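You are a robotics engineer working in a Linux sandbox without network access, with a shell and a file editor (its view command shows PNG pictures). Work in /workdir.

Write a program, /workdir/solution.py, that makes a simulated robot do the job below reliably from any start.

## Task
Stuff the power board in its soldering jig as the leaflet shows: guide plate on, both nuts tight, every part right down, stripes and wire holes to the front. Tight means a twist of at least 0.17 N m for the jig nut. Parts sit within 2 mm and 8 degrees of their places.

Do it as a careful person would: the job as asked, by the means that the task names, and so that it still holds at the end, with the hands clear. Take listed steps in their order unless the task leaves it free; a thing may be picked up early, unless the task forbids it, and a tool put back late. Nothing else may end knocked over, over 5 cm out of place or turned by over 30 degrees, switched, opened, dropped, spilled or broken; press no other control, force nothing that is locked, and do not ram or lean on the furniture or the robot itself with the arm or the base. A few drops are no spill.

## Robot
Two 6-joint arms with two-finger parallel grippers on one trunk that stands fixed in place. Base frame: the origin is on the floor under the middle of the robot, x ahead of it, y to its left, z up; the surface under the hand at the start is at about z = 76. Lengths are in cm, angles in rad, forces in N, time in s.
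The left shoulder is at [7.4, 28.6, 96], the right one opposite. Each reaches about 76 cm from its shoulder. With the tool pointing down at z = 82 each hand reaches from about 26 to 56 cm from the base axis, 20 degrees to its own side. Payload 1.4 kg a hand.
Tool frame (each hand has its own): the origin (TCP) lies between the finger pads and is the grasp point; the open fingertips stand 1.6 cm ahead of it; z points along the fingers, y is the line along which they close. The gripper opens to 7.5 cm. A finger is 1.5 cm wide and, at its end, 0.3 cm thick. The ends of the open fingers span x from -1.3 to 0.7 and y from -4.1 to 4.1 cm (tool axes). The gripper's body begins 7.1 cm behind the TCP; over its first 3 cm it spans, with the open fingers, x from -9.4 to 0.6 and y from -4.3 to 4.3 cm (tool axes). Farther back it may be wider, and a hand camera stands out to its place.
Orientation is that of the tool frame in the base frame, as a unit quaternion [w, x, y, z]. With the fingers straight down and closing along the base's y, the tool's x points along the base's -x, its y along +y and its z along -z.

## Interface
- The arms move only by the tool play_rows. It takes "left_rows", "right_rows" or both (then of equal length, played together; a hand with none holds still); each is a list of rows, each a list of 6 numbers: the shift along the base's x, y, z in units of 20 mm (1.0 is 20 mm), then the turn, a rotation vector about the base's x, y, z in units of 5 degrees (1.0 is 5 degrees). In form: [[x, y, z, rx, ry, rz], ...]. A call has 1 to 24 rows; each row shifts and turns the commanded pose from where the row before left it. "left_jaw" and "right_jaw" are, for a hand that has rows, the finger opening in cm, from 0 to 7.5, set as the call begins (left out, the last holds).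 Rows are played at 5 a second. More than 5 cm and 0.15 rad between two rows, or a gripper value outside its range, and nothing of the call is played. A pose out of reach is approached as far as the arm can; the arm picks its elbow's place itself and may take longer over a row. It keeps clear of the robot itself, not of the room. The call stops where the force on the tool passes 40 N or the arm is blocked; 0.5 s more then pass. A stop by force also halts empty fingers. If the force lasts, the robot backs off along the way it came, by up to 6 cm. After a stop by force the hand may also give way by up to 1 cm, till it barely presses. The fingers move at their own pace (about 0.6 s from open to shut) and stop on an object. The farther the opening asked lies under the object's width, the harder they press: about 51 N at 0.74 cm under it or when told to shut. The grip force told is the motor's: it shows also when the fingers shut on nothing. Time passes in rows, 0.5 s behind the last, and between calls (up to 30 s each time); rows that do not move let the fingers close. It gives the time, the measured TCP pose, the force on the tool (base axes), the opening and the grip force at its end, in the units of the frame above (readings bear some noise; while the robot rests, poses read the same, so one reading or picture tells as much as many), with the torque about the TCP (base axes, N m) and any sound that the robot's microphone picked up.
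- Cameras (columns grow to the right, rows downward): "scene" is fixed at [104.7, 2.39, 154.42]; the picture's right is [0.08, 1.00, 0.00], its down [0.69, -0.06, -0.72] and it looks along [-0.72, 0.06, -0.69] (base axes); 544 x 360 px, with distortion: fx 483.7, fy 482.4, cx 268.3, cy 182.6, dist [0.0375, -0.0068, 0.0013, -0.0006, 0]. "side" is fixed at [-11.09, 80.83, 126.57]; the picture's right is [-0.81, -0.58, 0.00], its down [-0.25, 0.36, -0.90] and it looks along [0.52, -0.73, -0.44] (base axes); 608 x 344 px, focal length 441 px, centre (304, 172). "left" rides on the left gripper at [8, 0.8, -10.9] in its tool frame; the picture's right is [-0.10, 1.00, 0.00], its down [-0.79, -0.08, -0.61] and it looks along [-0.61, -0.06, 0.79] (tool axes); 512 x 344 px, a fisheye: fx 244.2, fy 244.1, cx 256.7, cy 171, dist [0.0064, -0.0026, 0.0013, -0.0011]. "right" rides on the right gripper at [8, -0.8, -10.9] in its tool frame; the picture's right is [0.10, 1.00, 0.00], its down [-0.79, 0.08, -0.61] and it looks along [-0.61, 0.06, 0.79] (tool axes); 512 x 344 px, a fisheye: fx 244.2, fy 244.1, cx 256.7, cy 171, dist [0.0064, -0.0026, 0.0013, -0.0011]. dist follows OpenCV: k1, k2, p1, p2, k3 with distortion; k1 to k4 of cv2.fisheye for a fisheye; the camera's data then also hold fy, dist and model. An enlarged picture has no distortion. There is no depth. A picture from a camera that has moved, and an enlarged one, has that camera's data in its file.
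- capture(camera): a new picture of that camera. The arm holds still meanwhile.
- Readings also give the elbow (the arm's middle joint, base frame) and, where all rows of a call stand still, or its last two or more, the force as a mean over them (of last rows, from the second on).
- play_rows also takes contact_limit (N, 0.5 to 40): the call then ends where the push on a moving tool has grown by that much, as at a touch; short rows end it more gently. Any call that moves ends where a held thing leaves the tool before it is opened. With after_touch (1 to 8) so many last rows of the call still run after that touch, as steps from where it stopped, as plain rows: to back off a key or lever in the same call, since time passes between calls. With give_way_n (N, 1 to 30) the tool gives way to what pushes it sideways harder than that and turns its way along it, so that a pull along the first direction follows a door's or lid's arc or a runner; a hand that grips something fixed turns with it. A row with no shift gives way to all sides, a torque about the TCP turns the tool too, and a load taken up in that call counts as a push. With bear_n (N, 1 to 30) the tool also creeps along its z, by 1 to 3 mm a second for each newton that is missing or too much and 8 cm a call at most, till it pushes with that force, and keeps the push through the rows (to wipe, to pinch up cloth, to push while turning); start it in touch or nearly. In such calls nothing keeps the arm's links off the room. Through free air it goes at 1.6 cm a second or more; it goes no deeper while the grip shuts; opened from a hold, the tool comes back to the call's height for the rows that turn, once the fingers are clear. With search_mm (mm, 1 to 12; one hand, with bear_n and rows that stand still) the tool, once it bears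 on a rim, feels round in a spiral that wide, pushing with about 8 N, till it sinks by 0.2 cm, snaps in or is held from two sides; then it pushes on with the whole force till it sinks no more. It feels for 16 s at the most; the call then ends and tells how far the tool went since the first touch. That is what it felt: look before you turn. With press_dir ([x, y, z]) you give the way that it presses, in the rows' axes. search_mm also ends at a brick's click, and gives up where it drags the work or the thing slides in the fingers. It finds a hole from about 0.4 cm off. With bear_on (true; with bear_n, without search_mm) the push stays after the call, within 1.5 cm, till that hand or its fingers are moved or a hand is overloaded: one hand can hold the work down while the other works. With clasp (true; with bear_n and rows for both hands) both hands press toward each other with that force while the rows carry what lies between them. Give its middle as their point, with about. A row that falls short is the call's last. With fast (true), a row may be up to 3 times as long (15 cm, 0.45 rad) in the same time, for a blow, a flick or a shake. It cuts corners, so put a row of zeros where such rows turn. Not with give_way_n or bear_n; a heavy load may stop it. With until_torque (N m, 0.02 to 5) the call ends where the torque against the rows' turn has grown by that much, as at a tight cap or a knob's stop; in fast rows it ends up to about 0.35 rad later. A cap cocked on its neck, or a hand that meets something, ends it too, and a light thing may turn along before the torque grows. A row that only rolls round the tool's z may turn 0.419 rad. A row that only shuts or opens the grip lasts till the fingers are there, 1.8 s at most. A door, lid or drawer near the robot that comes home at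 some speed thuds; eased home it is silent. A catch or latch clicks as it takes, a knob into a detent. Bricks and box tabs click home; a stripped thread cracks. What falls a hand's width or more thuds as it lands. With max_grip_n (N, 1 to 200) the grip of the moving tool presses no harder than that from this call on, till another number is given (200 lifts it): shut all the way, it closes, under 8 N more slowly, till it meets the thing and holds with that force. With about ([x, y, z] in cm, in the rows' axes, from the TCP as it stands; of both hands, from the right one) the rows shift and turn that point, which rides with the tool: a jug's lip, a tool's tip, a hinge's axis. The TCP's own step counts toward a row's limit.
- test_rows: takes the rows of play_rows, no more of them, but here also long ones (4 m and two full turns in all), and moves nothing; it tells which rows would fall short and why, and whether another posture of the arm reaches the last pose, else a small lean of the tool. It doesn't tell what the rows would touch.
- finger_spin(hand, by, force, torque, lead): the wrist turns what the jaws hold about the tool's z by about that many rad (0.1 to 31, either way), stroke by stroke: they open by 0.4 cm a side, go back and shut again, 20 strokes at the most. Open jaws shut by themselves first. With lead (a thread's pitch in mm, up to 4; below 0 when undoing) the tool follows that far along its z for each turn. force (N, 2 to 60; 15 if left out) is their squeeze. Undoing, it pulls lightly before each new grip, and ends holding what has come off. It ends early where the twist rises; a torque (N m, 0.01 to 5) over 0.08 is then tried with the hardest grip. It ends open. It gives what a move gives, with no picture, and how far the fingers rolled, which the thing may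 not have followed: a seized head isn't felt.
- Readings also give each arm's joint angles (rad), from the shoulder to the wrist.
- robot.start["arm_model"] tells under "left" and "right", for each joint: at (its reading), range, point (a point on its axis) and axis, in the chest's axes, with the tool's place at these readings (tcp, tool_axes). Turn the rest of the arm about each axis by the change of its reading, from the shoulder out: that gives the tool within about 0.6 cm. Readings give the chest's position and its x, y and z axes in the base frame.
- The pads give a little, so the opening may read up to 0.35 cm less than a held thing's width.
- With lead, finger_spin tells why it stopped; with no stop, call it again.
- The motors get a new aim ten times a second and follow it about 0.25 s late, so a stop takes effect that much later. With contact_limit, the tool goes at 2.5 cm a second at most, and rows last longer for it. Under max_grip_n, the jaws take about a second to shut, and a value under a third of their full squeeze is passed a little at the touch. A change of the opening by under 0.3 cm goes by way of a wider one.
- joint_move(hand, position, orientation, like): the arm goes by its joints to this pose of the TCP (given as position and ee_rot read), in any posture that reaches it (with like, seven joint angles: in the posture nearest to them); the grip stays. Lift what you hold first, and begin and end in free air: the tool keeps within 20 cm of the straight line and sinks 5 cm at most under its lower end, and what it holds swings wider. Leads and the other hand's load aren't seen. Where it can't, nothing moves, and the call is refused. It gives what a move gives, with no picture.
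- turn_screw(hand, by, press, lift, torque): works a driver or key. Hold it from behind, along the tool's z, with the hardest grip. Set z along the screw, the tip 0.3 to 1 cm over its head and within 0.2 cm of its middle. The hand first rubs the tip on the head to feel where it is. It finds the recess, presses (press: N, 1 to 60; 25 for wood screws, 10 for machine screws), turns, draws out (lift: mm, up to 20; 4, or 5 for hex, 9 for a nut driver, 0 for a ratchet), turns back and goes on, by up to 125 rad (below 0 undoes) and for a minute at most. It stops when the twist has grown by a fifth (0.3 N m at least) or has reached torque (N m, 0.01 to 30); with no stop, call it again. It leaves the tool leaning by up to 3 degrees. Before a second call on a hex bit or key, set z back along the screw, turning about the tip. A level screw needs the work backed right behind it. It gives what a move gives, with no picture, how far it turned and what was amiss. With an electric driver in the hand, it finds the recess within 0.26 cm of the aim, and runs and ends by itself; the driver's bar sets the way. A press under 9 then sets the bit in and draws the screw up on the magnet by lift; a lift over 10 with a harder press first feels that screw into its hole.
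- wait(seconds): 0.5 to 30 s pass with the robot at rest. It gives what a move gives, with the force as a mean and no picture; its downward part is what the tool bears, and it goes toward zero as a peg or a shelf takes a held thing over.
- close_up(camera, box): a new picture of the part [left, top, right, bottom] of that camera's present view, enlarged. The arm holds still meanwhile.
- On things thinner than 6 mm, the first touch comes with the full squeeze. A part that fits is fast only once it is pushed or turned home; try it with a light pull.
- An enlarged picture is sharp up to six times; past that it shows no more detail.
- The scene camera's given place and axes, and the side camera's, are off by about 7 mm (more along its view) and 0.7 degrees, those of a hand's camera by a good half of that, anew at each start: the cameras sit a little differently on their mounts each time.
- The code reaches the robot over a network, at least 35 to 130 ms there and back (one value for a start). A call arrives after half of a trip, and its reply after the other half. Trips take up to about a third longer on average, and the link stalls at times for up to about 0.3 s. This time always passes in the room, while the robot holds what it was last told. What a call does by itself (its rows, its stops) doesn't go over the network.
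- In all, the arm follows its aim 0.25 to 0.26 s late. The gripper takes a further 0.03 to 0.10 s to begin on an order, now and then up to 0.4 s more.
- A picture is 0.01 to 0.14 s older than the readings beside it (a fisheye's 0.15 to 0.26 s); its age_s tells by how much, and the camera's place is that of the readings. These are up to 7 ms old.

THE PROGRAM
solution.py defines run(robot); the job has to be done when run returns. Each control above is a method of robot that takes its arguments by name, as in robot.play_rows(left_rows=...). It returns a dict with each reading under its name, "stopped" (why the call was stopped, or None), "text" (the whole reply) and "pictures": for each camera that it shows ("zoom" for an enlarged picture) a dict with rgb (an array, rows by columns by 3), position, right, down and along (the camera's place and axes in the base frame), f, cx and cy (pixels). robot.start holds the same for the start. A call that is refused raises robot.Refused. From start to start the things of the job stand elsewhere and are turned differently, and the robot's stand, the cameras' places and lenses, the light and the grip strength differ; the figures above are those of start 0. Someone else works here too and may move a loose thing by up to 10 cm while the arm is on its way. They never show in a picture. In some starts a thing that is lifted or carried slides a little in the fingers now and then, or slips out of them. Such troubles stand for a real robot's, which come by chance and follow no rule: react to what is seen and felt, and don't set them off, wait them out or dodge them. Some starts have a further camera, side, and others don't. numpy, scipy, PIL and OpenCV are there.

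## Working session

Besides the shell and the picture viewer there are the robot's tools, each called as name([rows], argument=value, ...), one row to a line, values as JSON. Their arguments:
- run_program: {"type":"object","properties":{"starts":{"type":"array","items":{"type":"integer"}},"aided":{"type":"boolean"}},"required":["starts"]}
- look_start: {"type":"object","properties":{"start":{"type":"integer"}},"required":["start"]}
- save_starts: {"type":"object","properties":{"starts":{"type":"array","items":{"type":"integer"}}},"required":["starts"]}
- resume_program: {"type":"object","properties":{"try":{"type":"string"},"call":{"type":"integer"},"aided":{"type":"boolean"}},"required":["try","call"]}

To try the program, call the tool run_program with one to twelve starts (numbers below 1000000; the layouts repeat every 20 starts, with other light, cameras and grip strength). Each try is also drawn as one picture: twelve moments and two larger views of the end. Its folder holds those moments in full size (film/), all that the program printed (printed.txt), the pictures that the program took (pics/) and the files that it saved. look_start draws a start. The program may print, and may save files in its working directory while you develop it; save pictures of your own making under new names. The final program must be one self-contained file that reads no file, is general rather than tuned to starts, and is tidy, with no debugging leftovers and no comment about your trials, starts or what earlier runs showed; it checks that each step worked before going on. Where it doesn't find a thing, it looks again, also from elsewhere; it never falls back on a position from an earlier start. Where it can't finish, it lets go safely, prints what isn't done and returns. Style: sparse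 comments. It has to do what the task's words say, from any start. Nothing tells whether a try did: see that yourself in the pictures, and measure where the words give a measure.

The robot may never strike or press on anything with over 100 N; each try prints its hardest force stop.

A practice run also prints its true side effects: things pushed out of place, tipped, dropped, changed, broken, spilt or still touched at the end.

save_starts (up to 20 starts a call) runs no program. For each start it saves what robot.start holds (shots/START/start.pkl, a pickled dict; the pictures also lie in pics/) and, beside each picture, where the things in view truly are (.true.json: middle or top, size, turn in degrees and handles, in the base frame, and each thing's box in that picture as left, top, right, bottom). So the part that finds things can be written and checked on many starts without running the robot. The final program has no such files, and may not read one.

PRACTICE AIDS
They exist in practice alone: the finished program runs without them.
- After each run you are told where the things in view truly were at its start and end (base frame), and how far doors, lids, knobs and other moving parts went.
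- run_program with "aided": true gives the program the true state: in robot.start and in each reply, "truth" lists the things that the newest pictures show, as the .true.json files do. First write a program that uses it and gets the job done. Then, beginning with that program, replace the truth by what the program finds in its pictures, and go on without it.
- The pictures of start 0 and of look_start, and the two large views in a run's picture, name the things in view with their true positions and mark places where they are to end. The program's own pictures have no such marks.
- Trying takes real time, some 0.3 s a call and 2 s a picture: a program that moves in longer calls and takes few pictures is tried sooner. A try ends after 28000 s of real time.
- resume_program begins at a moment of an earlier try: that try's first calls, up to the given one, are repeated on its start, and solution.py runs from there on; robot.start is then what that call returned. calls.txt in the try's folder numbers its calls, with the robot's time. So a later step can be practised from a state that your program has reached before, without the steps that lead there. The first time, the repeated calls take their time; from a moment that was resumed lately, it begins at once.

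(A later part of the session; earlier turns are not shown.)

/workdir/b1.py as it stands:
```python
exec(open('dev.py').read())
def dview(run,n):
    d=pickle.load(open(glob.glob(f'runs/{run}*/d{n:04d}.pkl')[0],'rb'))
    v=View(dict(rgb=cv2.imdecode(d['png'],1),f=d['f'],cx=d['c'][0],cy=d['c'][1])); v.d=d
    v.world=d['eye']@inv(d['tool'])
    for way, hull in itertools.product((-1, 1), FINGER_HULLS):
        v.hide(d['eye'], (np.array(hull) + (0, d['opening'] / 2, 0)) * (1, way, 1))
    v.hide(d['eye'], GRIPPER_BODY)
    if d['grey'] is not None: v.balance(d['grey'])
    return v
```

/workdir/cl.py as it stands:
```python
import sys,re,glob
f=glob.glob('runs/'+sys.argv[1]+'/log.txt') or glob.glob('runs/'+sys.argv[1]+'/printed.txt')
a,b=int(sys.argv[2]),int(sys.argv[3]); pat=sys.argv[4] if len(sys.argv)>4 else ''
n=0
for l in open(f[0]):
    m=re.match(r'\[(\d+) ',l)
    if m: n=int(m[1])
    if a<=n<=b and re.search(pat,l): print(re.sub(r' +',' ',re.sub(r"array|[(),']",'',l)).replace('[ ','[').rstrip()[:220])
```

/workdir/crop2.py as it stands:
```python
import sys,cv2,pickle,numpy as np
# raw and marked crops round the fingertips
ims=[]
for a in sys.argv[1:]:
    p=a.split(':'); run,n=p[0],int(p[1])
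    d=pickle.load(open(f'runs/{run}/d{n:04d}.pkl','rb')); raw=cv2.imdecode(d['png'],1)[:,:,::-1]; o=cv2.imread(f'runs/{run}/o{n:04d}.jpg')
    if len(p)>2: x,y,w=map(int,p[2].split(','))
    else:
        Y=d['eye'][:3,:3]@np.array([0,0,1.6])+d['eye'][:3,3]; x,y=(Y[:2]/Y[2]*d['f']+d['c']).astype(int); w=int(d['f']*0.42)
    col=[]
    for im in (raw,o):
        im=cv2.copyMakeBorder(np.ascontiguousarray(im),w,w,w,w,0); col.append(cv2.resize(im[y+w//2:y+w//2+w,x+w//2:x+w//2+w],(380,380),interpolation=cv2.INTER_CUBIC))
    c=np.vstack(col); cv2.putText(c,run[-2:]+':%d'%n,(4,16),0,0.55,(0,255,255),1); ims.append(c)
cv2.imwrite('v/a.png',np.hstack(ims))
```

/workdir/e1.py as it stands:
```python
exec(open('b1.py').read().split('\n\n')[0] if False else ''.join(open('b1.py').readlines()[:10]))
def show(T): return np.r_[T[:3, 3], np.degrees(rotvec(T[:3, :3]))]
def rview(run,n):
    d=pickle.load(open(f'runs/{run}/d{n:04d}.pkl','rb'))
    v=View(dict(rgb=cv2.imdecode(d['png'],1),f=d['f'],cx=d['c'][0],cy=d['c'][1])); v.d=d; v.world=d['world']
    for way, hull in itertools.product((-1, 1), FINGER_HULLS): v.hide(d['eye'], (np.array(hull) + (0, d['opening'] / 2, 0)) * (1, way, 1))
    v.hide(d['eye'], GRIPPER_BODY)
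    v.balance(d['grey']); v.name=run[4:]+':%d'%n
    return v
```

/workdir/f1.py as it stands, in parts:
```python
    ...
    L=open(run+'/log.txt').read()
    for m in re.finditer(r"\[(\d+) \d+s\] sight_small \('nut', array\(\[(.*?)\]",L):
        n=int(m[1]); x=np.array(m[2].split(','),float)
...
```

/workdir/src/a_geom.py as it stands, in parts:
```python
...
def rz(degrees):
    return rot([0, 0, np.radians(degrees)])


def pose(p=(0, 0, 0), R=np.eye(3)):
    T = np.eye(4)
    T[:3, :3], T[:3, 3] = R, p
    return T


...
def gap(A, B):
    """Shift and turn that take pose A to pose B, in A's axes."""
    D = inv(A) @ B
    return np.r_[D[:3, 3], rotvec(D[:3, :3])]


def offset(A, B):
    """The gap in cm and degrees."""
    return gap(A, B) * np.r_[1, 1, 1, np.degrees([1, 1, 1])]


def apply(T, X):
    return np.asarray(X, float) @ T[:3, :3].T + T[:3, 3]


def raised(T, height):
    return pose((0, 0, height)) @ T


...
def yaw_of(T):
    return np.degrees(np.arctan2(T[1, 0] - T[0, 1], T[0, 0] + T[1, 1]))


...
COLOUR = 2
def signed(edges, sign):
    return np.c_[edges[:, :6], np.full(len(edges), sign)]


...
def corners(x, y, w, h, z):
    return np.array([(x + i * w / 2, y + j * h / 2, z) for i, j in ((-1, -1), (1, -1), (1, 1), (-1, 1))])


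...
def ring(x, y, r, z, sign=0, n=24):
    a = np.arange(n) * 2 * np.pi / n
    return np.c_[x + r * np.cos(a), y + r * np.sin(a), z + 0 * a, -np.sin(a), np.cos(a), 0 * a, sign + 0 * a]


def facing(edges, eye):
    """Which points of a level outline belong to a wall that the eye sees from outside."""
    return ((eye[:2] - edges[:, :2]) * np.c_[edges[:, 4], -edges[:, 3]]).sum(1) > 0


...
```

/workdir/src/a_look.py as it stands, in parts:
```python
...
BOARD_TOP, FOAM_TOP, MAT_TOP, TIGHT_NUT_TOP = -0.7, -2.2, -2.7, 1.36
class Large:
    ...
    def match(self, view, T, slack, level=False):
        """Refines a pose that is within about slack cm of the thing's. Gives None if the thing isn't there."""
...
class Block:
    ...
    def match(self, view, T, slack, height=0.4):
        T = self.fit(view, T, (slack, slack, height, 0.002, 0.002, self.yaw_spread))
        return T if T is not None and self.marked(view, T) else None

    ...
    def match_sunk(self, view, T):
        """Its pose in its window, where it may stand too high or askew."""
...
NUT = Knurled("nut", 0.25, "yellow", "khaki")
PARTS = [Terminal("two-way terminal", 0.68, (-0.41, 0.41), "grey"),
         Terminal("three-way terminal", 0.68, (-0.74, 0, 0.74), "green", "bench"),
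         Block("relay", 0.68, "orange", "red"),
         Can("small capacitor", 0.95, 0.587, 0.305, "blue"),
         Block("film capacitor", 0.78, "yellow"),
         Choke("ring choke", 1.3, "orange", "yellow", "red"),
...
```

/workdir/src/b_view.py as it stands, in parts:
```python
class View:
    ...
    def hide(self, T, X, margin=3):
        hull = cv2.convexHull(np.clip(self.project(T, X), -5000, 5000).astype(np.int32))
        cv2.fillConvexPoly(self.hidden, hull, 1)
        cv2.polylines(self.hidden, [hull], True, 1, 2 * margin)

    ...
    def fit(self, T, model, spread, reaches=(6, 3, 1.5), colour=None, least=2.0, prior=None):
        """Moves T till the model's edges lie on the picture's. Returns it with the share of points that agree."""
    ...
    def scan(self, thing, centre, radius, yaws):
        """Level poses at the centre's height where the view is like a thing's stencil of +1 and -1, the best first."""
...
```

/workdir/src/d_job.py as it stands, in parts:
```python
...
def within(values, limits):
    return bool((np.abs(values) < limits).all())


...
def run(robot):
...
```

```bash
cd /workdir; python crop2.py 030_start34:613 030_start34:615 030_start34:618 030_start34:629; python cl.py 030_start34 709 725 'sight|TROU|take_stock|best|go'; cat n4.py
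```

```text
[709 1114s] take_stock 0
[709 1114s] best_way 45 right [51.19 -15.93 80.24]
[710 1119s] go left [26. 44. 95.] miss [0.16 0.27 0.27 0.28 -0.7 -0.36]
[711 1123s] go right [50.2 -15.83 83.03] miss [-0.21 -0.08 -0.17 0.13 0.28 0.02]
[712 1123s] sight_small ring choke []
[713 1124s] go right [50.2 -15.83 81.63] miss [-0.1 -0.04 -0.42 0.01 0.4 0.1 ]
[714 1124s] sight_small ring choke []
[714 1124s] TROUBLE a ring choke isnt where it was
[715 1128s] go right [50. -20. 91.] miss [0.04 -0.03 0.29 0.15 -0.1 -0.18]
[717 1130s] go right [44. -18. 92.] miss [0.27 0.37 -0.32 0.31 -0.49 0.33]
[719 1133s] go right [44. -10. 90.5] miss [-0.22 -0.29 -0.2 -0.28 0.83 -0.34]
[721 1136s] go right [50. -28. 90.] miss [0.03 0.09 0.07 -0.03 -0.11 0.01]
[722 1136s] take_stock [trans [18.56 5.98 1.22] large [31.62 6.24 1.38] large [37.62 6.33 1.26] ring [25.25 6.55 0.51]]
[722 1136s] best_way 45 right [51.19 -16.04 80.29]
[723 1140s] go right [50.21 -15.94 83.07] miss [-0.1 -0.4 0.35 0.04 -0.07 -0.71]
[724 1140s] sight_small ring choke [[25.44 6.4 1.05 0. 0. 0.32]]
[725 1142s] go right [50.05 -16.14 82.21] miss [-0.48 0.36 -0.35 -0.24 0.75 0.62]
exec(open('e1.py').read())
import re,collections
np.set_printoptions(precision=2)
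K={k.name:k for k in PARTS+[NUT]}
S=collections.defaultdict(list)
for run in sorted(glob.glob('runs/028_*')):
    run=run[5:]; fresh=False
    for l in open('runs/%s/log.txt'%run):
        m=re.match(r'\[(\d+) \d+s\] grip \(\(0,\)',l)
        if m: fresh=True
        m=re.match(r'\[(\d+) \d+s\] load ([a-z\- ]+) (True|False) (.*)',l)
        if not m or m[2] not in K: continue
        n=int(m[1]); v=rview(run,n); d=v.d; kind=K[m[2]]
        if fresh: local=gripped=d['local']; fresh=False; k=0
        home=d['tool']@local
        eye=inv(v.world)[:3,3]; limit=norm(home[:2,3]-eye[:2])-1
        for x,y,w,h,top in d['blocks']:
            if norm(apply(d['plate'],(x,y,0))[:2]-eye[:2])<limit: v.hide(v.world@d['plate'],np.vstack([corners(x,y,w,h,0),corners(x,y,w,h,top)]),2)
        s=kind.match_held(v,d['eye']@local,d['eye']@gripped)
        if s is not None: local=inv(d['eye'])@s
        o=offset(gripped,local); S[kind.name].append((run[-2:],n,k,s is not None,o,offset(d['local'],local))); k+=1
pickle.dump(S,open('n4.pkl','wb'))
for name,R in S.items():
    O=np.array([r[4] for r in R if r[3]]); print(name,len(R),'unseen',sum(not r[3] for r in R),'mean',O.mean(0),'sd',O.std(0))
    seen=set()
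    for r in R:
        if (np.abs(r[4]-O.mean(0))>[0.12,0.3,0.3,2.5,2,8]).any() and (r[0],r[1]//25) not in seen: print('   ',*r); seen.add((r[0],r[1]//25))
```

View /workdir/v/a.png

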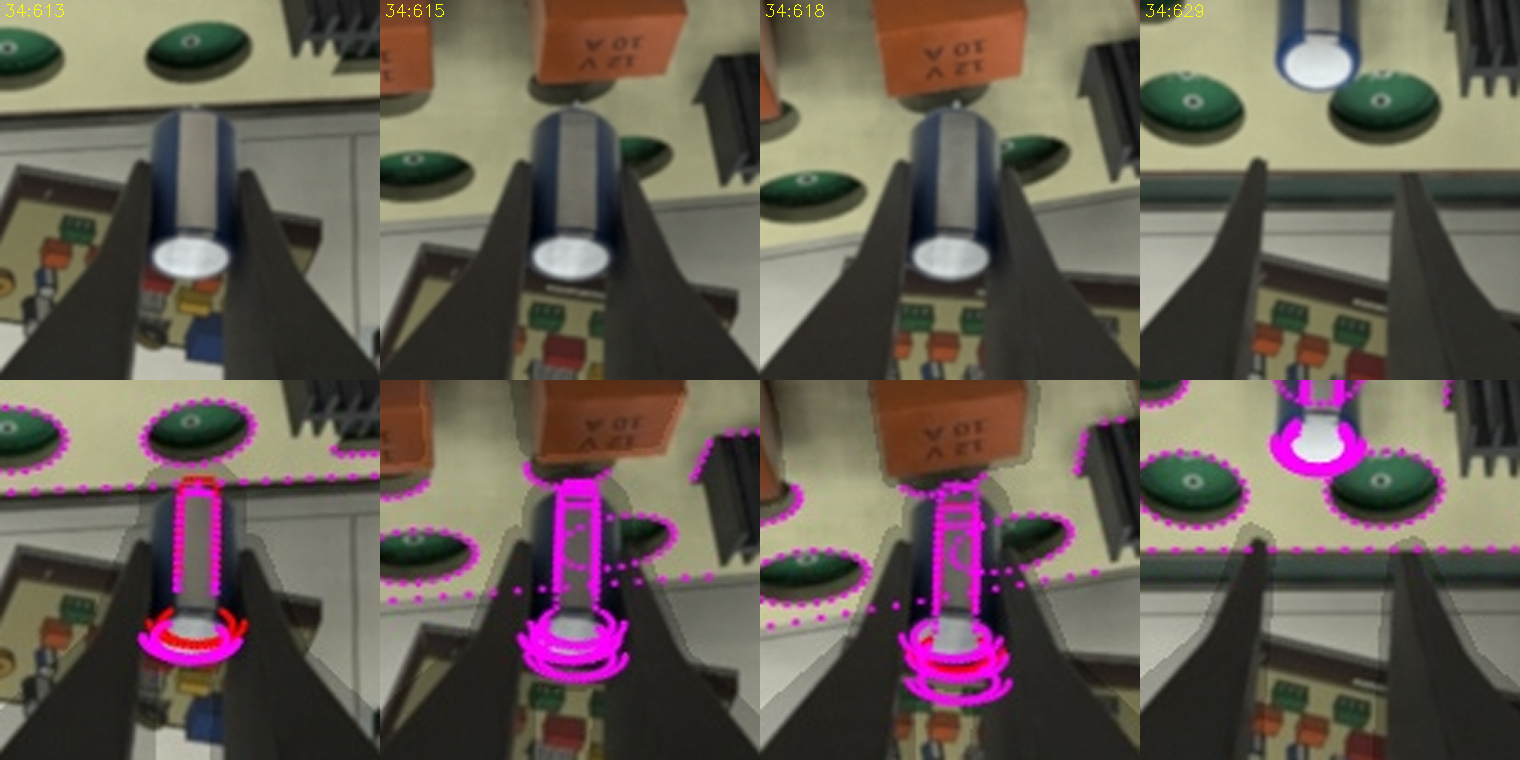

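```bash
cd /workdir; cat > p7.py <<'E'
exec(open('e1.py').read())
import re,collections
np.set_printoptions(precision=2,linewidth=200)
K={k.name:k for k in PARTS+[NUT]}
def one(run):
    R=[]; fresh=False
    for l in open('runs/%s/log.txt'%run):
        m=re.match(r'\[(\d+) \d+s\] grip \(\(0,\)',l)
        if m: fresh=True
        if re.match(r'\[(\d+) \d+s\] (creep|bear)',l): touched=True
        m=re.match(r'\[(\d+) \d+s\] load ([a-z\- ]+) (True|False) (.*)',l)
        if not m or m[2] not in K: continue
        n=int(m[1]); v=rview(run,n); d=v.d; kind=K[m[2]]
        if fresh: local=gripped=d['local']; fresh=False; k=0; touched=False
        home=d['tool']@local
        eye=inv(v.world)[:3,3]; limit=norm(home[:2,3]-eye[:2])-1
        for x,y,w,h,top in d['blocks']:
            if norm(apply(d['plate'],(x,y,0))[:2]-eye[:2])<limit: v.hide(v.world@d['plate'],np.vstack([corners(x,y,w,h,0),corners(x,y,w,h,top)]),2)
        T,G=d['eye']@local,d['eye']@gripped
        turn = kind.yaw_spread if kind.round_ else 0.008
        H=[]
        s=kind.fit(v,T,(0.1, 0.2, 0.15, 0.008, 0.006, turn), prior=G); H.append((s is not None and offset(G,s),v.share,v.points))
        if s is not None: local=inv(d['eye'])@s
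        if s is None or v.share<=0.85:
            for slide in (0,-0.4,0.4):
                s=kind.fit(v,T@pose((0,0,slide)),(0.15, 0.25, 0.3, 0.01, 0.008, turn)); H.append((s is not None and offset(G,s),v.share,v.points))
        R.append((run[-2:],n,kind.name,k,touched,H)); k+=1
    return R
from multiprocessing import Pool
R=sum(Pool(2).map(one,[r[5:] for r in sorted(glob.glob('runs/028_*')+glob.glob('runs/030_*'))],1),[])
pickle.dump(R,open('p7.pkl','wb'))
print(len(R))
for r in R:
    H=r[-1]; p=H[0][2]*(H[0][0] is not False)
    W=[h for h in H[1:] if h[0] is not False and h[1]>0.8 and h[2]>1.15*p]
    if W:
        w=max(W,key=lambda h:h[2])
        print(*r[:2],r[2][:7],r[3],int(r[4]),H[0][0],'%.2f'%H[0][1],H[0][2],'->',w[0],'%.2f'%w[1],w[2])
E
export OMP_NUM_THREADS=1; time python p7.py | sed 's/  */ /g'
```

```text
1759
22 577 relay 2 0 [ 0.05 -0.08 0.18 -0.39 -0.04 0.04] 0.82 32 -> [ 0.02 0.07 0.02 -1.12 -0.04 -0.03] 0.90 37
22 585 relay 4 0 [ 0.06 -0.15 0.25 -0.24 -0.02 -0. ] 0.77 30 -> [ 0.01 0.09 -0. -1.26 -0.09 0.07] 0.98 40
22 746 transfo 0 0 [-0.14 -0.98 0.39 -0.74 -0.24 0.74] 0.79 72 -> [-0.04 -0.06 0.21 0.06 -0.05 0.17] 0.87 83
24 394 three-w 0 0 False 0.39 34 -> [-0.02 -0.1 0.34 0.18 0.42 -0.11] 0.83 70
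24 546 relay 1 0 [ 0.02 0.13 0.06 0.4 0.03 -0.04] 0.81 30 -> [ 0.02 0.17 0.01 0.91 0.06 -0.02] 0.92 35
24 664 film ca 0 0 False 0.57 31 -> [-0.02 -0.19 -0.12 0.3 0.08 -0.03] 0.94 51
25 656 film ca 1 0 [-0. 0.16 -0.15 -0.59 0.01 0.01] 0.79 44 -> [-0.01 0.16 -0.15 -1.36 -0.06 -0.03] 0.98 55
26 1151 large c 1 0 [-0. -0.04 0.03 0.3 0.13 0.66] 0.70 46 -> [ 0.01 -0.06 0.02 1.44 0.37 0.32] 0.80 53
27 1344 film ca 0 0 [-0.08 -0.13 -0.06 0.18 0.54 -0.44] 0.74 45 -> [-0.06 -0.02 -0.15 -0.15 0.74 -0.33] 0.84 52
28 364 three-w 0 0 False 0.44 37 -> [-0.02 -0.06 -0.25 -0.62 -0.21 -0.01] 0.85 75
29 730 transfo 0 0 [-0.05 -0.21 0.25 0.53 0.01 -0.24] 0.76 70 -> [-0.07 -0.26 0.28 0.95 -0.5 -0.22] 0.87 82
30 602 film ca 0 0 False 0.25 14 -> [ 0.03 0.08 0.28 -0.16 -0.59 0.25] 0.92 46
30 743 large c 0 0 False 0.46 32 -> [ 0. 0.17 0.22 0.65 -0.11 -0.5 ] 0.85 64
31 369 two-way 0 0 [-0.02 -0.17 0.12 -0.52 0.27 -0.01] 0.75 43 -> [ 0.01 0.04 -0.13 -0.37 -0.02 0. ] 0.93 56
31 675 film ca 0 0 False 0.59 36 -> [-0. -0.13 0.35 0.36 -0.6 0.25] 0.93 54
31 757 large c 1 0 [-0. 0.07 -0.04 0.22 0.07 -0.59] 0.83 54 -> [-0. 0.05 -0.03 0.67 0.17 -0.32] 0.98 64
32 685 film ca 6 1 [-0.01 0.03 -0.05 -0.38 -0.1 0.06] 0.71 39 -> [-0.01 -0.01 -0.02 -0.07 -0.17 0.07] 0.89 47
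34 615 small c 2 0 [-0. -0.01 0.07 0.08 -0.01 0.2 ] 0.74 40 -> [-0.07 -0.33 0.58 0.06 -0.1 7.45] 0.82 47
35 555 relay 0 0 [-0.01 0.09 0.06 -0.48 0.06 -0.01] 0.71 32 -> [-0.01 -0.06 0.1 -0.68 0.1 -0.01] 0.80 37
35 668 small c 0 0 False 0.43 28 -> [ 0.02 0.23 0.25 0.59 0.12 -0.29] 0.94 66
35 670 small c 1 0 False 0.53 33 -> [0.02 0.21 0.27 0.44 0.01 0.16] 0.92 57
35 673 small c 2 0 False 0.52 33 -> [ 0.03 -0.08 0.43 0. -0.02 0.63] 0.90 54
35 782 transfo 0 0 [ 0.02 -0.41 -0.04 2.22 -0.25 0.07] 0.82 75 -> [-0.01 -0.12 -0.18 0.27 0.07 0.45] 0.94 91
37 538 relay 2 0 [-0.01 -0.07 -0.11 -0.04 0.03 0.03] 0.80 37 -> [-0. -0.05 -0.1 -1.01 0.26 -0.25] 0.93 43
37 616 relay 1 0 [ 0.02 0.04 0.2 -0.02 0.03 -0.04] 0.68 26 -> [ 0.01 0.25 -0.01 -0.9 0.08 -0.15] 0.85 33
37 833 large c 0 0 [-0.02 0.02 0.23 0.38 -0.53 1.46] 0.70 50 -> [-0.02 0.01 0.22 0.76 -1.07 0.72] 0.83 59
37 835 large c 1 0 [-0.02 0.07 0.19 0.37 -0.33 1.61] 0.79 53 -> [-0.02 0.03 0.19 1.01 -0.98 0.73] 0.91 61
38 587 relay 1 0 [-0.01 0.01 0.16 0.18 0.09 -0.13] 0.82 32 -> [-0.02 0.29 -0.12 0.86 0.13 -0.16] 0.90 37
38 698 small c 0 0 False 0.43 27 -> [-0.01 0.27 0.18 0.36 -0.61 0.89] 0.91 63
38 700 small c 1 0 False 0.52 31 -> [-0. 0.26 0.18 0.38 -0.3 0.99] 0.94 58
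38 773 film ca 3 1 [-0. 0.11 0.24 0.05 0.02 -0.01] 0.81 25 -> [-0.02 0.24 0.23 -0.01 -0.07 -0.01] 0.94 29
40 526 relay 2 0 [ 0.02 0.15 0.09 0.51 -0.01 -0.03] 0.73 27 -> [ 0.03 0.16 0.06 1.03 0.11 -0.23] 0.95 35
40 528 relay 3 0 [ 0.01 0.2 0.03 0.33 0.03 -0.1 ] 0.74 28 -> [ 0.01 0.19 0.01 1.32 0.06 -0.12] 0.92 35
40 646 film ca 3 1 False 0.61 19 -> [ 0.05 0.14 0.07 -0.43 -0.54 0.14] 0.86 25
41 759 large c 0 0 False 0.44 30 -> [ 0.01 -0.31 -0.23 0.54 0.1 -0.28] 0.84 58
41 761 large c 1 0 False 0.43 29 -> [-0.01 -0.17 -0.31 0.17 0.04 -0.34] 0.82 55
42 528 relay 0 0 False 0.50 23 -> [-0.03 0.09 0.5 -0.49 -0.1 0.06] 0.90 36
42 530 relay 1 0 False 0.48 21 -> [-0.01 0.21 0.45 -0.32 0.01 -0. ] 1.00 39
42 532 relay 2 0 False 0.54 22 -> [-0.02 0.26 0.44 -0.26 0.01 -0.01] 0.97 38
42 555 relay 2 0 [-0.01 0.03 0.11 -0.31 0.13 -0.12] 0.79 33 -> [-0.02 0.29 -0.06 0.45 0.13 -0.2 ] 0.90 38
42 685 film ca 0 0 False 0.54 31 -> [-0. -0.15 -0.16 0.69 0.04 0.03] 0.97 58
42 713 film ca 1 0 [-0.04 0.09 0.02 -0.57 0.11 -0.04] 0.71 40 -> [-0.03 0.11 0.02 -1.2 0.6 -0.16] 0.88 49
42 718 film ca 2 0 False 0.65 26 -> [-0.03 0.25 -0.01 -1.53 0.18 -0.04] 0.88 35
42 721 film ca 3 0 [-0.03 0.21 -0. -0.57 0.19 -0.07] 0.73 41 -> [-0.02 0.17 0.01 -1.53 0.42 -0.1 ] 0.89 50
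44 527 relay 2 0 [ 0.03 -0.02 0.18 -0.18 -0.06 0.05] 0.82 33 -> [ 0.01 0.34 -0.04 0.76 -0.12 0.11] 0.97 39
44 618 small c 2 0 [ 0.04 -0.22 0.22 0.02 0.05 -1.17] 0.71 42 -> [-0.01 0.17 0. 0.46 0.11 0.35] 0.82 50
44 669 film ca 1 0 [-0.02 0.12 -0.22 -0.52 0.16 -0.05] 0.83 44 -> [-0.02 0.08 -0.21 -1.43 0.36 -0.04] 0.96 51
45 457 relay 0 0 False 0.53 24 -> [-0.02 0.02 -0.41 -0.72 0.55 -0.36] 0.98 46
45 459 relay 1 0 [-0.04 -0.26 -0.19 0.25 0.14 -0.17] 0.79 34 -> [-0.02 0.02 -0.44 0.1 0.16 -0.1 ] 0.96 44
45 647 film ca 2 0 [ 0.02 0.02 0.19 -0.41 -0.09 0.02] 0.71 36 -> [ 0.02 0.13 0.16 -1.48 -0.14 0.06] 0.84 43
real	0m31.666s
user	0m55.999s
sys	0m5.349s
```

```bash
cd /workdir; cat > p8.py <<'E'
exec(open('e1.py').read())
import re,collections
np.set_printoptions(precision=2,linewidth=200)
K={k.name:k for k in PARTS}
def one(run):
    R=[]
    for l in open('runs/%s/log.txt'%run):
        m=re.match(r'\[(\d+) \d+s\] STEP (.*) \(\((.*), (.*)\),\)',l)
        if m: name,win=m[2],(float(m[3]),float(m[4]))
        m=re.match(r'\[(\d+) \d+s\] (seen_down) (.*)',l)
        if not m: continue
        n=int(m[1]); v=rview(run,n); d=v.d; kind=K[name]
        home=d['plate']@pose((*win,BOARD_TOP+kind.height))
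        eye=inv(v.world)[:3,3]; limit=norm(home[:2,3]-eye[:2])-1
        for x,y,w,h,top in d['blocks']:
            if norm(apply(d['plate'],(x,y,0))[:2]-eye[:2])<limit: v.hide(v.world@d['plate'],np.vstack([corners(x,y,w,h,0),corners(x,y,w,h,top)]),2)
        s=kind.match_sunk(v,v.world@home)
        R.append((run[-2:],n,name,m[3],None if s is None else offset(home,inv(v.world)@s)))
    return R
from multiprocessing import Pool
R=sum(Pool(2).map(one,[r[5:] for r in sorted(glob.glob('runs/028_*')+glob.glob('runs/03*'))],1),[])
for k in K:
    O=np.array([r[4] for r in R if r[2]==k and r[4] is not None and 'True' in r[3]]); print(k,len(O),O.mean(0),O.std(0))
    if 'l cap' in k or 'e cap' in k: print(np.sort(O[:,5]).round(1))
for r in R:
    if int(r[0])>33 and (r[3]!='(True, 1)' or not within(r[4],(0.2,0.3,0.22,3,3,5))): print(*r)
E
export OMP_NUM_THREADS=1; time python p8.py | sed 's/  */ /g'
```

```text
two-way terminal 24 [-0.01 -0.02 0.01 0.02 -0. -0.52] [0.01 0.03 0.04 0. 0. 0.59]
three-way terminal 72 [ 0.01 -0.09 0.08 0.23 -0.01 -0.12] [0.03 0.05 0.04 1.74 0.06 0.55]
relay 96 [ 0. -0.09 0.08 0.1 -0.04 0.24] [0.03 0.04 0.04 0.55 0.37 0.78]
small capacitor 48 [ 0.03 -0.04 0.09 0.01 0. 0.96] [0.02 0.03 0.03 0. 0. 1.27]
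[-5.8 -0.4 -0.2 -0.2 -0.2 -0.1 -0. 0.2 0.2 0.4 0.4 0.5 0.5 0.6 0.6 0.7 0.7 0.8 0.9 0.9 0.9 1. 1.1 1.1 1.1 1.1 1.2 1.2 1.2 1.2 1.3 1.3 1.4 1.4 1.5 1.6 1.6 1.6 1.8
 1.8 2. 2. 2.4 2.5 2.6 2.6 2.6 2.8]
film capacitor 47 [ 0.01 -0.02 0.05 0.02 0. -0.33] [0.05 0.04 0.05 0.02 0.01 0.97]
ring choke 23 [ 0.04 -0.09 0.09 -0. -0. -0.05] [0.03 0.04 0.02 0. 0.01 1.05]
transformer 23 [-0.07 -0.11 0.01 0.12 0.03 -0.03] [0.04 0.04 0.06 0.02 0.02 0.22]
large capacitor 46 [ 0.03 -0.03 0.07 0.02 0. 0.52] [0.02 0.04 0.02 0.01 0. 0.87]
[-1.8 -1.7 -0.8 -0.3 -0.3 -0.1 -0. -0. -0. 0. 0. 0. 0. 0.1 0.1 0.1 0.2 0.2 0.3 0.3 0.3 0.3 0.4 0.4 0.5 0.5 0.5 0.6 0.6 0.7 0.8 0.8 0.8 0.9 1. 1. 1.1 1.2 1.3
 1.4 1.5 1.7 1.7 1.9 2.7 2.8]
34 629 small capacitor (True, 1) [-0.03 -0.16 0.24 0. 0.01 -5.8 ]
35 522 relay (False, 3) [-0.02 -0.17 0.22 5.66 0.56 0.44]
35 544 relay (True, 1) [-0.03 -0.18 0.17 4.38 -0.46 -0.57]
36 661 film capacitor (True, 3) [-0.02 -0.07 0.09 0.04 -0. -0.84]
39 915 ring choke (False, 3) None
real	0m12.124s
user	0m22.070s
sys	0m1.424s
```

```bash
cd /workdir; python crop2.py 030_start35:520 030_start35:522 030_start35:544 030_start34:712 ; ls runs/030_start35/film.png
```

```text
runs/030_start35/film.png
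```

View /workdir/v/a.png

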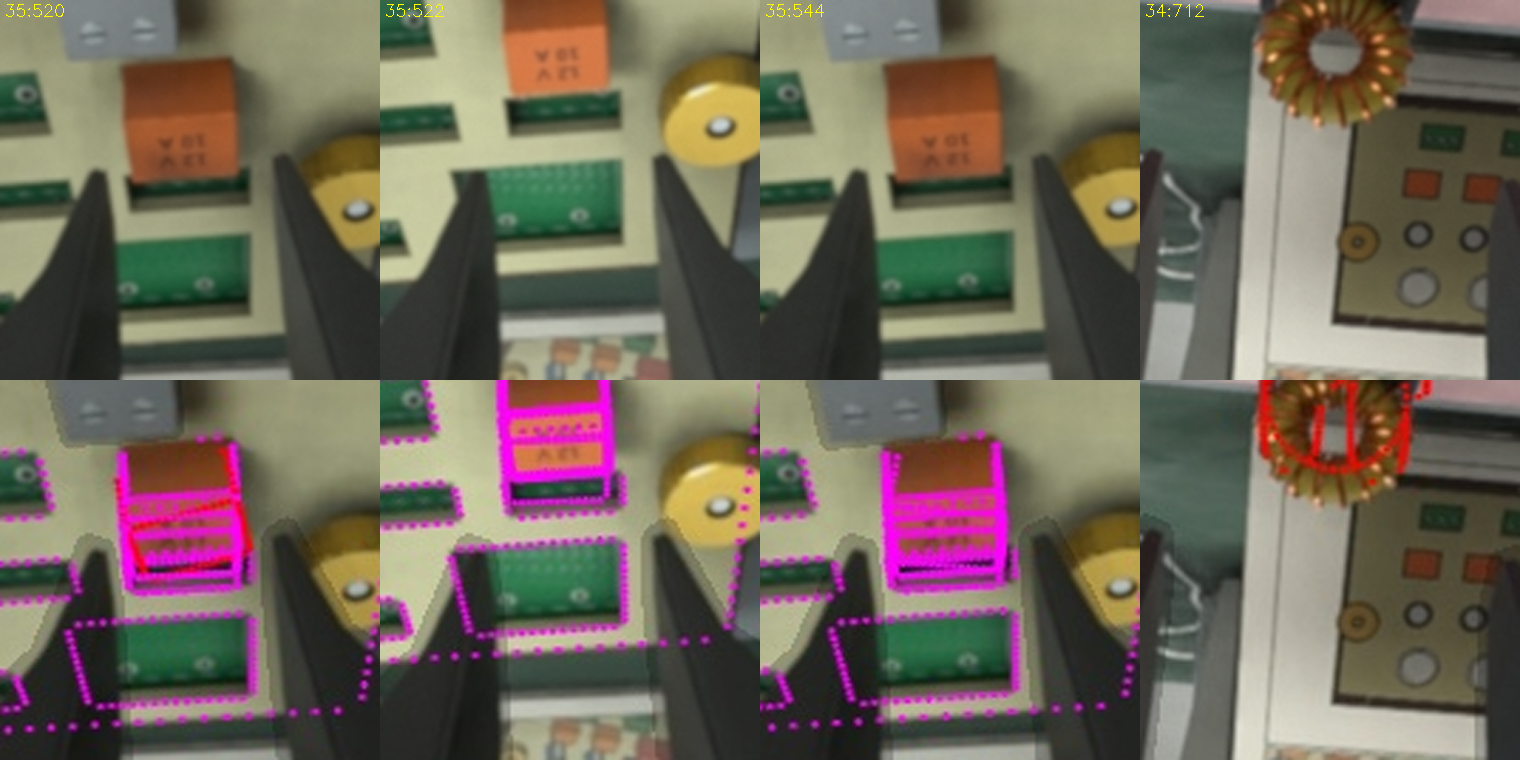

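View /workdir/runs/030_start35/film.png

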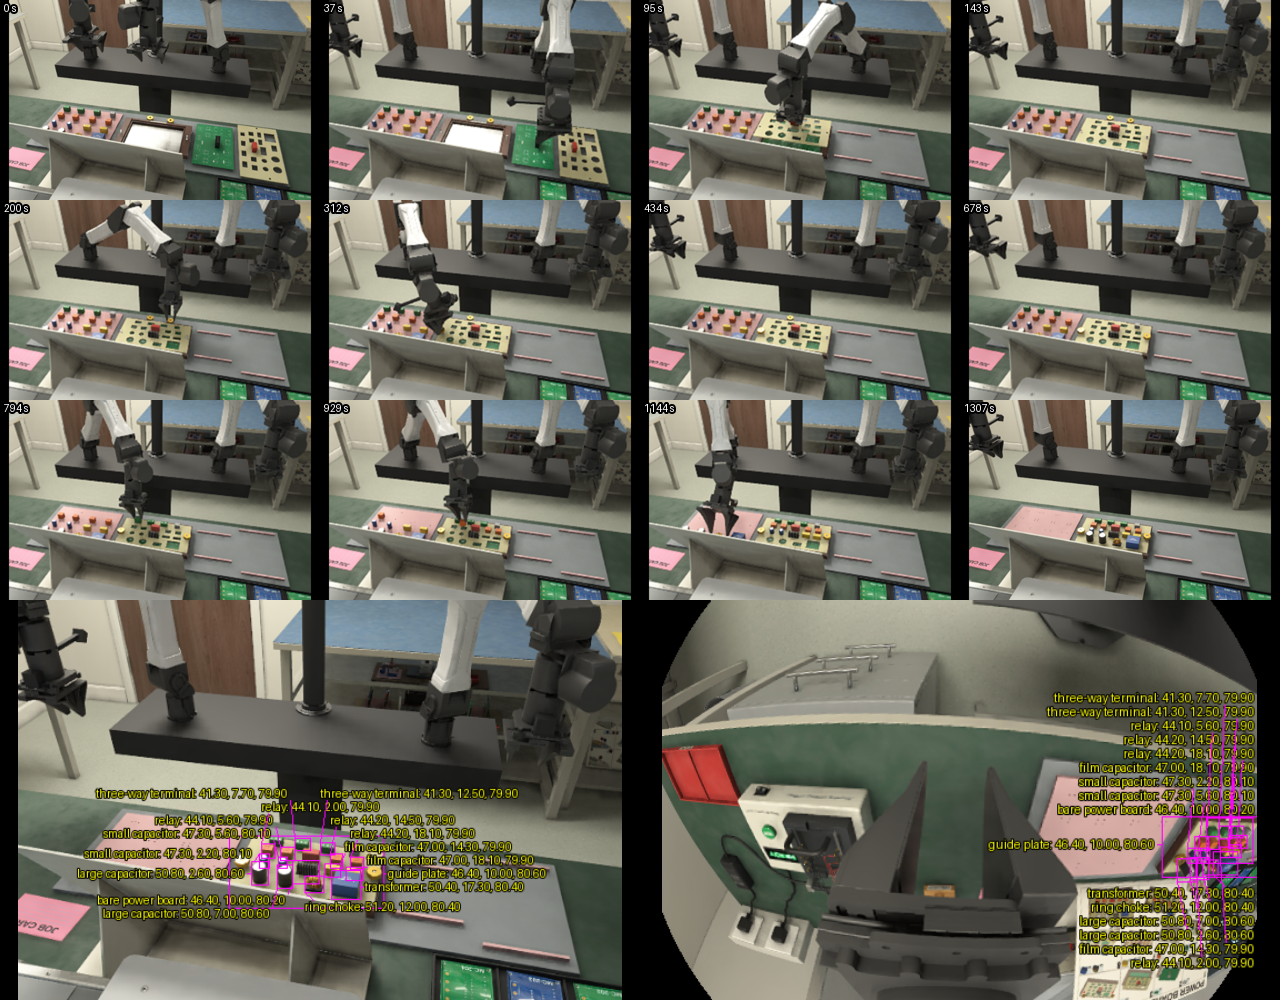

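```bash
cd /workdir; cat > p9.py <<'E'
exec(open('e1.py').read())
import re,collections
np.set_printoptions(precision=2,linewidth=200)
K={k.name:k for k in PARTS+[NUT]}
S=collections.defaultdict(list); Z=collections.defaultdict(list)
for run in sorted(glob.glob('runs/03*')):
    seen=set()
    for l in open(run+'/log.txt'):
        m=re.match(r'\[(\d+) \d+s\] anchor (\w+)',l)
        if m: anch=m[2]=='True'
        m=re.match(r"\[(\d+) \d+s\] sight_small \('([a-z\- ]+)', \[array\(\[(.*)\]\)\]",l)
        if m: S[m[2],anch].append(float(m[3].split(',')[2])-K[m[2]].rests)
        elif 'sight_small' in l: print(run[-2:],l.strip())
        if 'take_stock [' in l:
            for a,b in re.findall(r"\('([a-z\- ]+)', array\(\[(.*?)\]\)",l):
                if b not in seen:
                    seen.add(b); k=[k for k in K if k.startswith(a)][0]; Z[k].append(float(b.split(',')[2])-K[k].rests)
for k in sorted(S): z=np.array(S[k]); print(k,len(z),np.percentile(z,[0,5,25,50,75,95,100]))
for k in sorted(Z): z=np.array(Z[k]); print('stock',k,len(z),np.percentile(z,[0,5,25,50,75,95,100]))
E
python p9.py
```

```text
34 [712 1123s] sight_small ('ring choke', [])
34 [714 1124s] sight_small ('ring choke', [])
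34 [779 1224s] sight_small ('large capacitor', [])
35 [93 158s] sight_small ('nut', [])
35 [95 159s] sight_small ('nut', [])
35 [99 162s] sight_small ('nut', [])
38 [107 176s] sight_small ('nut', [])
38 [111 179s] sight_small ('nut', [])
38 [113 180s] sight_small ('nut', [])
39 [123 190s] sight_small ('nut', [])
41 [113 196s] sight_small ('nut', [])
41 [115 198s] sight_small ('nut', [])
('film capacitor', False) 53 [0.03 0.09 0.22 0.31 0.39 0.52 0.92]
('large capacitor', False) 45 [-0.03  0.    0.07  0.15  0.22  0.31  0.4 ]
('nut', False) 2 [-0.27 -0.24 -0.13  0.    0.14  0.24  0.27]
('nut', True) 55 [-0.03  0.    0.05  0.07  0.09  0.62  0.69]
('relay', False) 84 [-0.06 -0.02  0.11  0.17  0.26  0.34  0.4 ]
('relay', True) 18 [-0.03  0.    0.03  0.11  0.13  0.16  0.18]
('ring choke', False) 26 [-0.05  0.02  0.17  0.26  0.37  0.44  0.53]
('small capacitor', False) 50 [-0.12 -0.1  -0.03  0.05  0.09  0.15  0.19]
('three-way terminal', False) 69 [-0.09 -0.03  0.07  0.18  0.26  0.38  0.42]
('three-way terminal', True) 6 [0.01 0.01 0.02 0.03 0.08 0.09 0.09]
('transformer', False) 22 [0.03 0.04 0.15 0.24 0.31 0.36 0.39]
('two-way terminal', False) 5 [0.05 0.08 0.19 0.38 0.46 0.55 0.57]
('two-way terminal', True) 20 [-0.01 -0.01  0.05  0.08  0.14  0.3   0.34]
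stock film capacitor 34 [-0.15 -0.11  0.    0.04  0.09  0.15  0.21]
stock large capacitor 41 [-0.15 -0.14 -0.1  -0.05  0.    0.16  0.27]
stock nut 27 [-0.8  -0.75 -0.04  0.01  0.12  0.21  0.22]
stock relay 62 [-0.2  -0.06  0.03  0.1   0.15  0.23  0.26]
stock ring choke 18 [-0.63 -0.61 -0.36 -0.2  -0.14 -0.05 -0.03]
stock small capacitor 30 [-0.11 -0.09 -0.06 -0.04  0.    0.06  0.09]
stock three-way terminal 47 [0.04 0.11 0.2  0.26 0.34 0.46 0.61]
stock transformer 13 [-0.07  0.02  0.13  0.17  0.24  0.38  0.43]
stock two-way terminal 13 [-0.22 -0.12  0.13  0.18  0.26  0.35  0.36]
```

```bash
cd /workdir; python crop2.py 030_start35:93 030_start35:99 030_start38:107 030_start39:123; for s in 35 38 39; do python cl.py 030_start$s 80 135 'sight_small|take_stock|TROU'; done
```

```text
[88 146s] take_stock [nut [-3.92 -10.67 -1.41] nut [4.08 -10.65 -1.52]]
[91 156s] sight_small nut [[4.09 -10.65 -1.43 0. 0. 0. ]]
[93 158s] sight_small nut []
[95 159s] sight_small nut []
[97 161s] sight_small nut [[4.34 -10.94 -1.77 0. 0. 0. ]]
[99 162s] sight_small nut []
[99 162s] TROUBLE a nut isnt where it was
[109 189s] take_stock [nut [-3.92 -10.67 -1.41] relay [18.55 -4.06 -0.3 ] film [18.43 0.66 -0.01] nut [4.27 -10.59 -2.28] two-w [18.46 -8.87 0.26] three [24.9 -8.8 0.1] relay [24.99 -4.12 -0.08] film [24.94 0.67 0.06]]
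[111 194s] sight_small nut [[-3.9 -10.66 -1.45 0. 0. 0. ]]
[113 196s] sight_small nut [[-3.9 -10.74 -1.41 0. 0. 0. ]]
[104 166s] take_stock [nut [-3.93 -10.66 -1.28] nut [4.11 -10.62 -1.49]]
[107 176s] sight_small nut []
[109 177s] sight_small nut [[4.04 -10.66 -1.4 0. 0. 0. ]]
[111 179s] sight_small nut []
[113 180s] sight_small nut []
[115 182s] sight_small nut [[4.07 -10.72 -1.37 0. 0. 0. ]]
[118 179s] take_stock [nut [-4. -10.62 -1.4 ] nut [4.04 -10.6 -1.56]]
[121 188s] sight_small nut [[3.99 -10.65 -1.42 0. 0. -0. ]]
[123 190s] sight_small nut []
[125 192s] sight_small nut [[3.96 -11.41 -0.88 0. 0. 0. ]]
[127 193s] sight_small nut [[3.99 -10.62 -1.43 0. 0. 0. ]]
```

View /workdir/v/a.png

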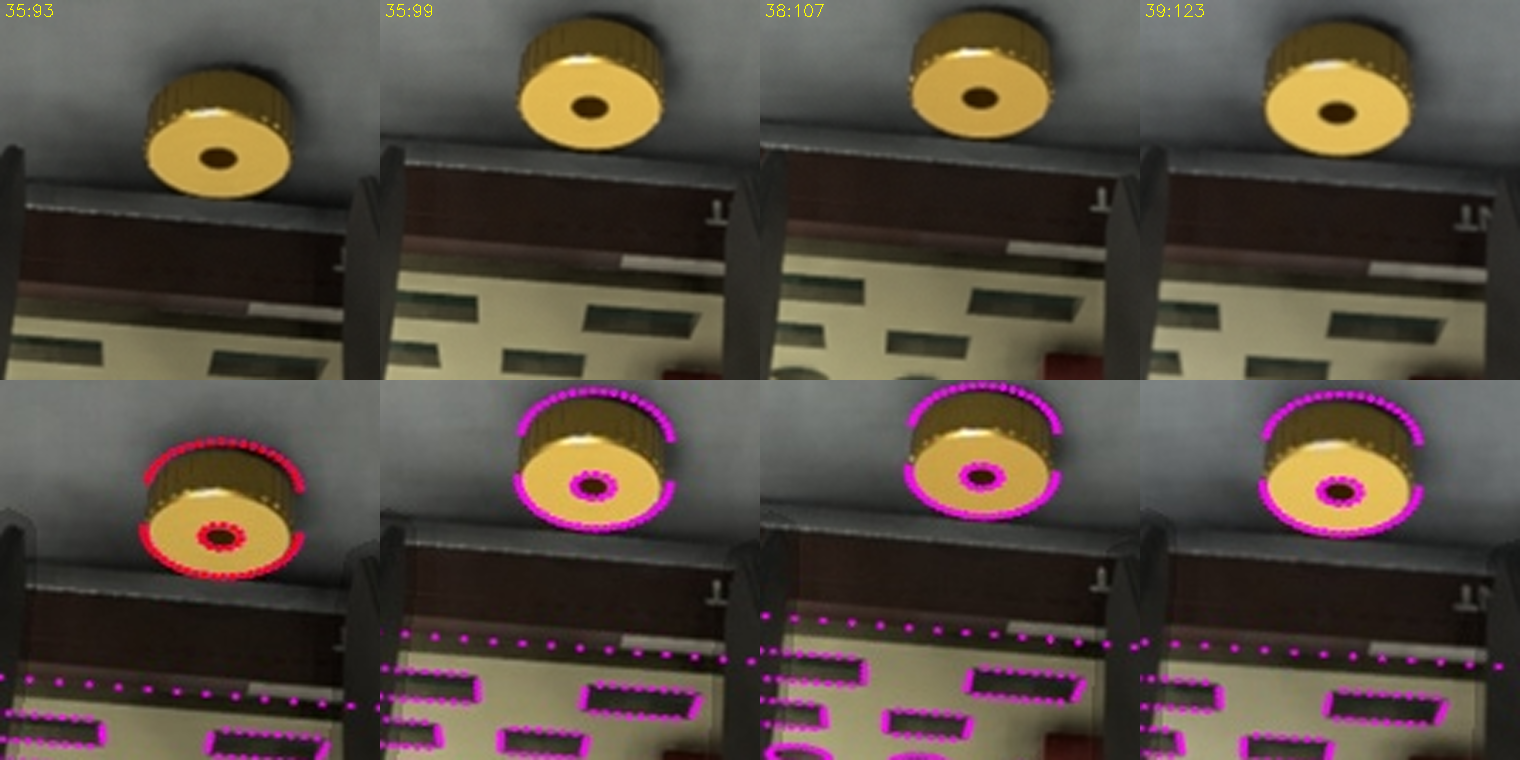

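```bash
cd /workdir; cat > p10.py <<'E'
exec(open('e1.py').read())
import re,collections
np.set_printoptions(precision=2,linewidth=200)
V=[];W=[]
for run in sorted(glob.glob('runs/028_*')+glob.glob('runs/03*')):
    if run[-2:] in ('33',): continue
    for l in open(run+'/log.txt'):
        m=re.match(r"\[(\d+) \d+s\] sight_small \('nut'",l)
        if m: V.append(rview(run[5:],int(m[1])))
        m=re.match(r"\[(\d+) \d+s\] take_stock \[\('nut'.*\('nut'[^']*$",l)
        if m: W.append(rview(run[5:],int(m[1])))
def variant(name):
    class K(Knurled):
        def edges(self, eye):
            top, foot = ring(0, 0, 1.228, -0.05, n=48), ring(0, 0, 1.246, -0.86, n=48)
            hole=ring(0, 0, 0.316, 0, 1, 12)
            if name=='old': return np.vstack([top[~facing(top, eye)], foot[facing(foot, eye)], hole])
            if name=='col': return np.vstack([top[~facing(top, eye)], signed(foot[facing(foot, eye)],-COLOUR), hole])
            if name=='col2':
                foot=ring(0,0,1.27,-0.86,-COLOUR,48)
                return np.vstack([top[~facing(top, eye)], foot[facing(foot, eye)], hole])
            if name=='top':
                near=ring(0,0,1.2,-0.03,-1,48)
                return np.vstack([top[~facing(top, eye)], near[facing(near,eye)], hole])
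            if name=='far': return np.vstack([top[~facing(top, eye)], hole])
    return K("nut", 0.25, "yellow", "khaki")
rng=np.random.default_rng(0)
for name in sys.argv[1:]:
    k=variant(name)
    for S,nm in ((V,'near'),(W,'stock')):
        O=[];none=[];sh=[]
        for v in S:
            P=v.d['plate']; x=gap(P,v.d['tool'])[0]
            if nm=='near' and abs(abs(x)-4)>1: continue
            for sx in ([np.sign(x)] if nm=='near' else (-1,1)):
              T=P@pose((4*sx+0.05,-10.65,-1.45))
              for _ in range(2):
                s=k.match(v,v.world@T@pose(rng.normal(0,0.12,3)),0.5)
                if s is None: none.append(v.name[5:]+'(%.2f)'%v.share)
                else: O.append(gap(T,inv(v.world)@s)[:3]); sh.append(v.share)
        O=np.array(O); print(name,nm,len(O),'none',len(none),none[:6],'med',np.median(O,0),'sd',O.std(0),'max',np.abs(O).max(0),'share',np.percentile(sh,[0,10,50]))
E
export OMP_NUM_THREADS=1; time python p10.py old col col2 top far
```

```text
old near 199 none 23 ['24:101(0.70)', '24:101(0.70)', '24:251(0.17)', '24:251(0.18)', '24:253(0.18)', '24:253(0.17)'] med [0.   0.01 0.  ] sd [0.07 0.21 0.12] max [0.3  0.87 0.62] share [0.73 0.9  0.97]
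old stock 96 none 0 [] med [0.02 0.01 0.  ] sd [0.05 0.09 0.18] max [0.18 0.43 0.84] share [0.8  0.85 0.94]
col near 218 none 4 ['24:251(0.15)', '24:251(0.13)', '24:253(0.15)', '24:253(0.18)'] med [-0.   -0.04  0.05] sd [0.07 0.15 0.06] max [0.3  0.65 0.36] share [0.9  0.97 1.  ]
col stock 96 none 0 [] med [ 0.01  0.05 -0.07] sd [0.04 0.08 0.11] max [0.17 0.44 0.39] share [0.97 0.98 1.  ]
col2 near 218 none 4 ['24:251(0.17)', '24:251(0.20)', '24:253(0.13)', '24:253(0.20)'] med [-0.01  0.06 -0.03] sd [0.07 0.15 0.07] max [0.29 0.6  0.45] share [0.85 0.98 1.  ]
col2 stock 96 none 0 [] med [ 0.02  0.09 -0.22] sd [0.06 0.08 0.11] max [0.22 0.49 0.48] share [0.97 0.98 1.  ]
top near 218 none 4 ['24:251(0.25)', '24:251(0.20)', '24:253(0.17)', '24:253(0.22)'] med [-0.    0.02  0.  ] sd [0.07 0.16 0.09] max [0.29 0.6  0.46] share [0.8  0.85 0.88]
top stock 96 none 0 [] med [-0.01  0.02 -0.01] sd [0.05 0.09 0.13] max [0.16 0.44 0.35] share [0.9  0.95 1.  ]
far near 218 none 4 ['24:251(0.26)', '24:251(0.21)', '24:253(0.26)', '24:253(0.26)'] med [-0.    0.04 -0.01] sd [0.07 0.13 0.07] max [0.29 0.48 0.48] share [0.86 0.97 1.  ]
far stock 96 none 0 [] med [-0.01  0.01  0.04] sd [0.04 0.08 0.16] max [0.11 0.38 0.43] share [0.97 1.   1.  ]
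real	0m18.787s
user	0m16.775s
sys	0m1.945s
```

```bash
cd /workdir; cat > p11.py <<'E'
exec(open('e1.py').read())
import re,collections
np.set_printoptions(precision=2,linewidth=200)
K={k.name:k for k in PARTS+[NUT]}
# does the fallback scan find the thing in close views?
def one(run):
    R=[]
    for l in open(run+'/log.txt'):
        m=re.match(r"\[(\d+) \d+s\] sight_small \('([a-z\- ]+)', \[array\(\[(.*)\]\)\]",l)
        if not m: continue
        v=rview(run[5:],int(m[1])); k=K[m[2]]; o=np.array(eval('['+m[3]+']')); P=v.d['plate']; T=P@pose(o[:3],rz(o[5]))
        c=v.scan(k,np.r_[T[:2,3]+0.3,P[2,3]+k.rests],1.5,yaw_of(P)+k.yaws)[:8]
        f=[k.match(v,v.world@C,0.4) for C in c]; f=[gap(T,inv(v.world)@s)[:3] for s in f if s is not None]
        cap=[]
        for dz in (-0.8,-0.5,0.5):
            s=k.match(v,v.world@raised(T,dz),0.5); cap.append(0 if s is None else 1 if norm(gap(T,inv(v.world)@s)[:3])<0.4 else -1)
        R.append((k.name,len(c)>0,len(f)>0,len(f)>0 and norm(f[0])<0.4,*cap))
    return R
from multiprocessing import Pool
R=sum(Pool(2).map(one,sorted(glob.glob('runs/03*')),1),[])
for k in K:
    X=np.array([r[1:] for r in R if r[0]==k]); print(k,len(X),X[:,:3].mean(0),'capture',(X[:,3:]==1).mean(0),'wrong',(X[:,3:]==-1).mean(0))
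E
export OMP_NUM_THREADS=1; time python p11.py
```

```text
two-way terminal 25 [1. 1. 1.] capture [1. 1. 1.] wrong [0. 0. 0.]
three-way terminal 75 [1. 1. 1.] capture [0.89 1.   1.  ] wrong [0. 0. 0.]
relay 102 [0.8 0.8 0.8] capture [0.85 0.89 1.  ] wrong [0.02 0.03 0.  ]
small capacitor 50 [1. 1. 1.] capture [0.1  0.96 1.  ] wrong [0. 0. 0.]
film capacitor 53 [0.66 0.64 0.64] capture [0.98 1.   1.  ] wrong [0. 0. 0.]
ring choke 26 [1. 0. 0.] capture [0.92 1.   1.  ] wrong [0. 0. 0.]
transformer 22 [1. 1. 1.] capture [0. 1. 1.] wrong [0. 0. 0.]
large capacitor 45 [1. 1. 1.] capture [0.24 0.98 0.96] wrong [0. 0. 0.]
nut 57 [1.   0.96 0.91] capture [0.96 0.96 0.84] wrong [0.02 0.02 0.04]
real	0m16.159s
user	0m29.212s
sys	0m1.676s
```

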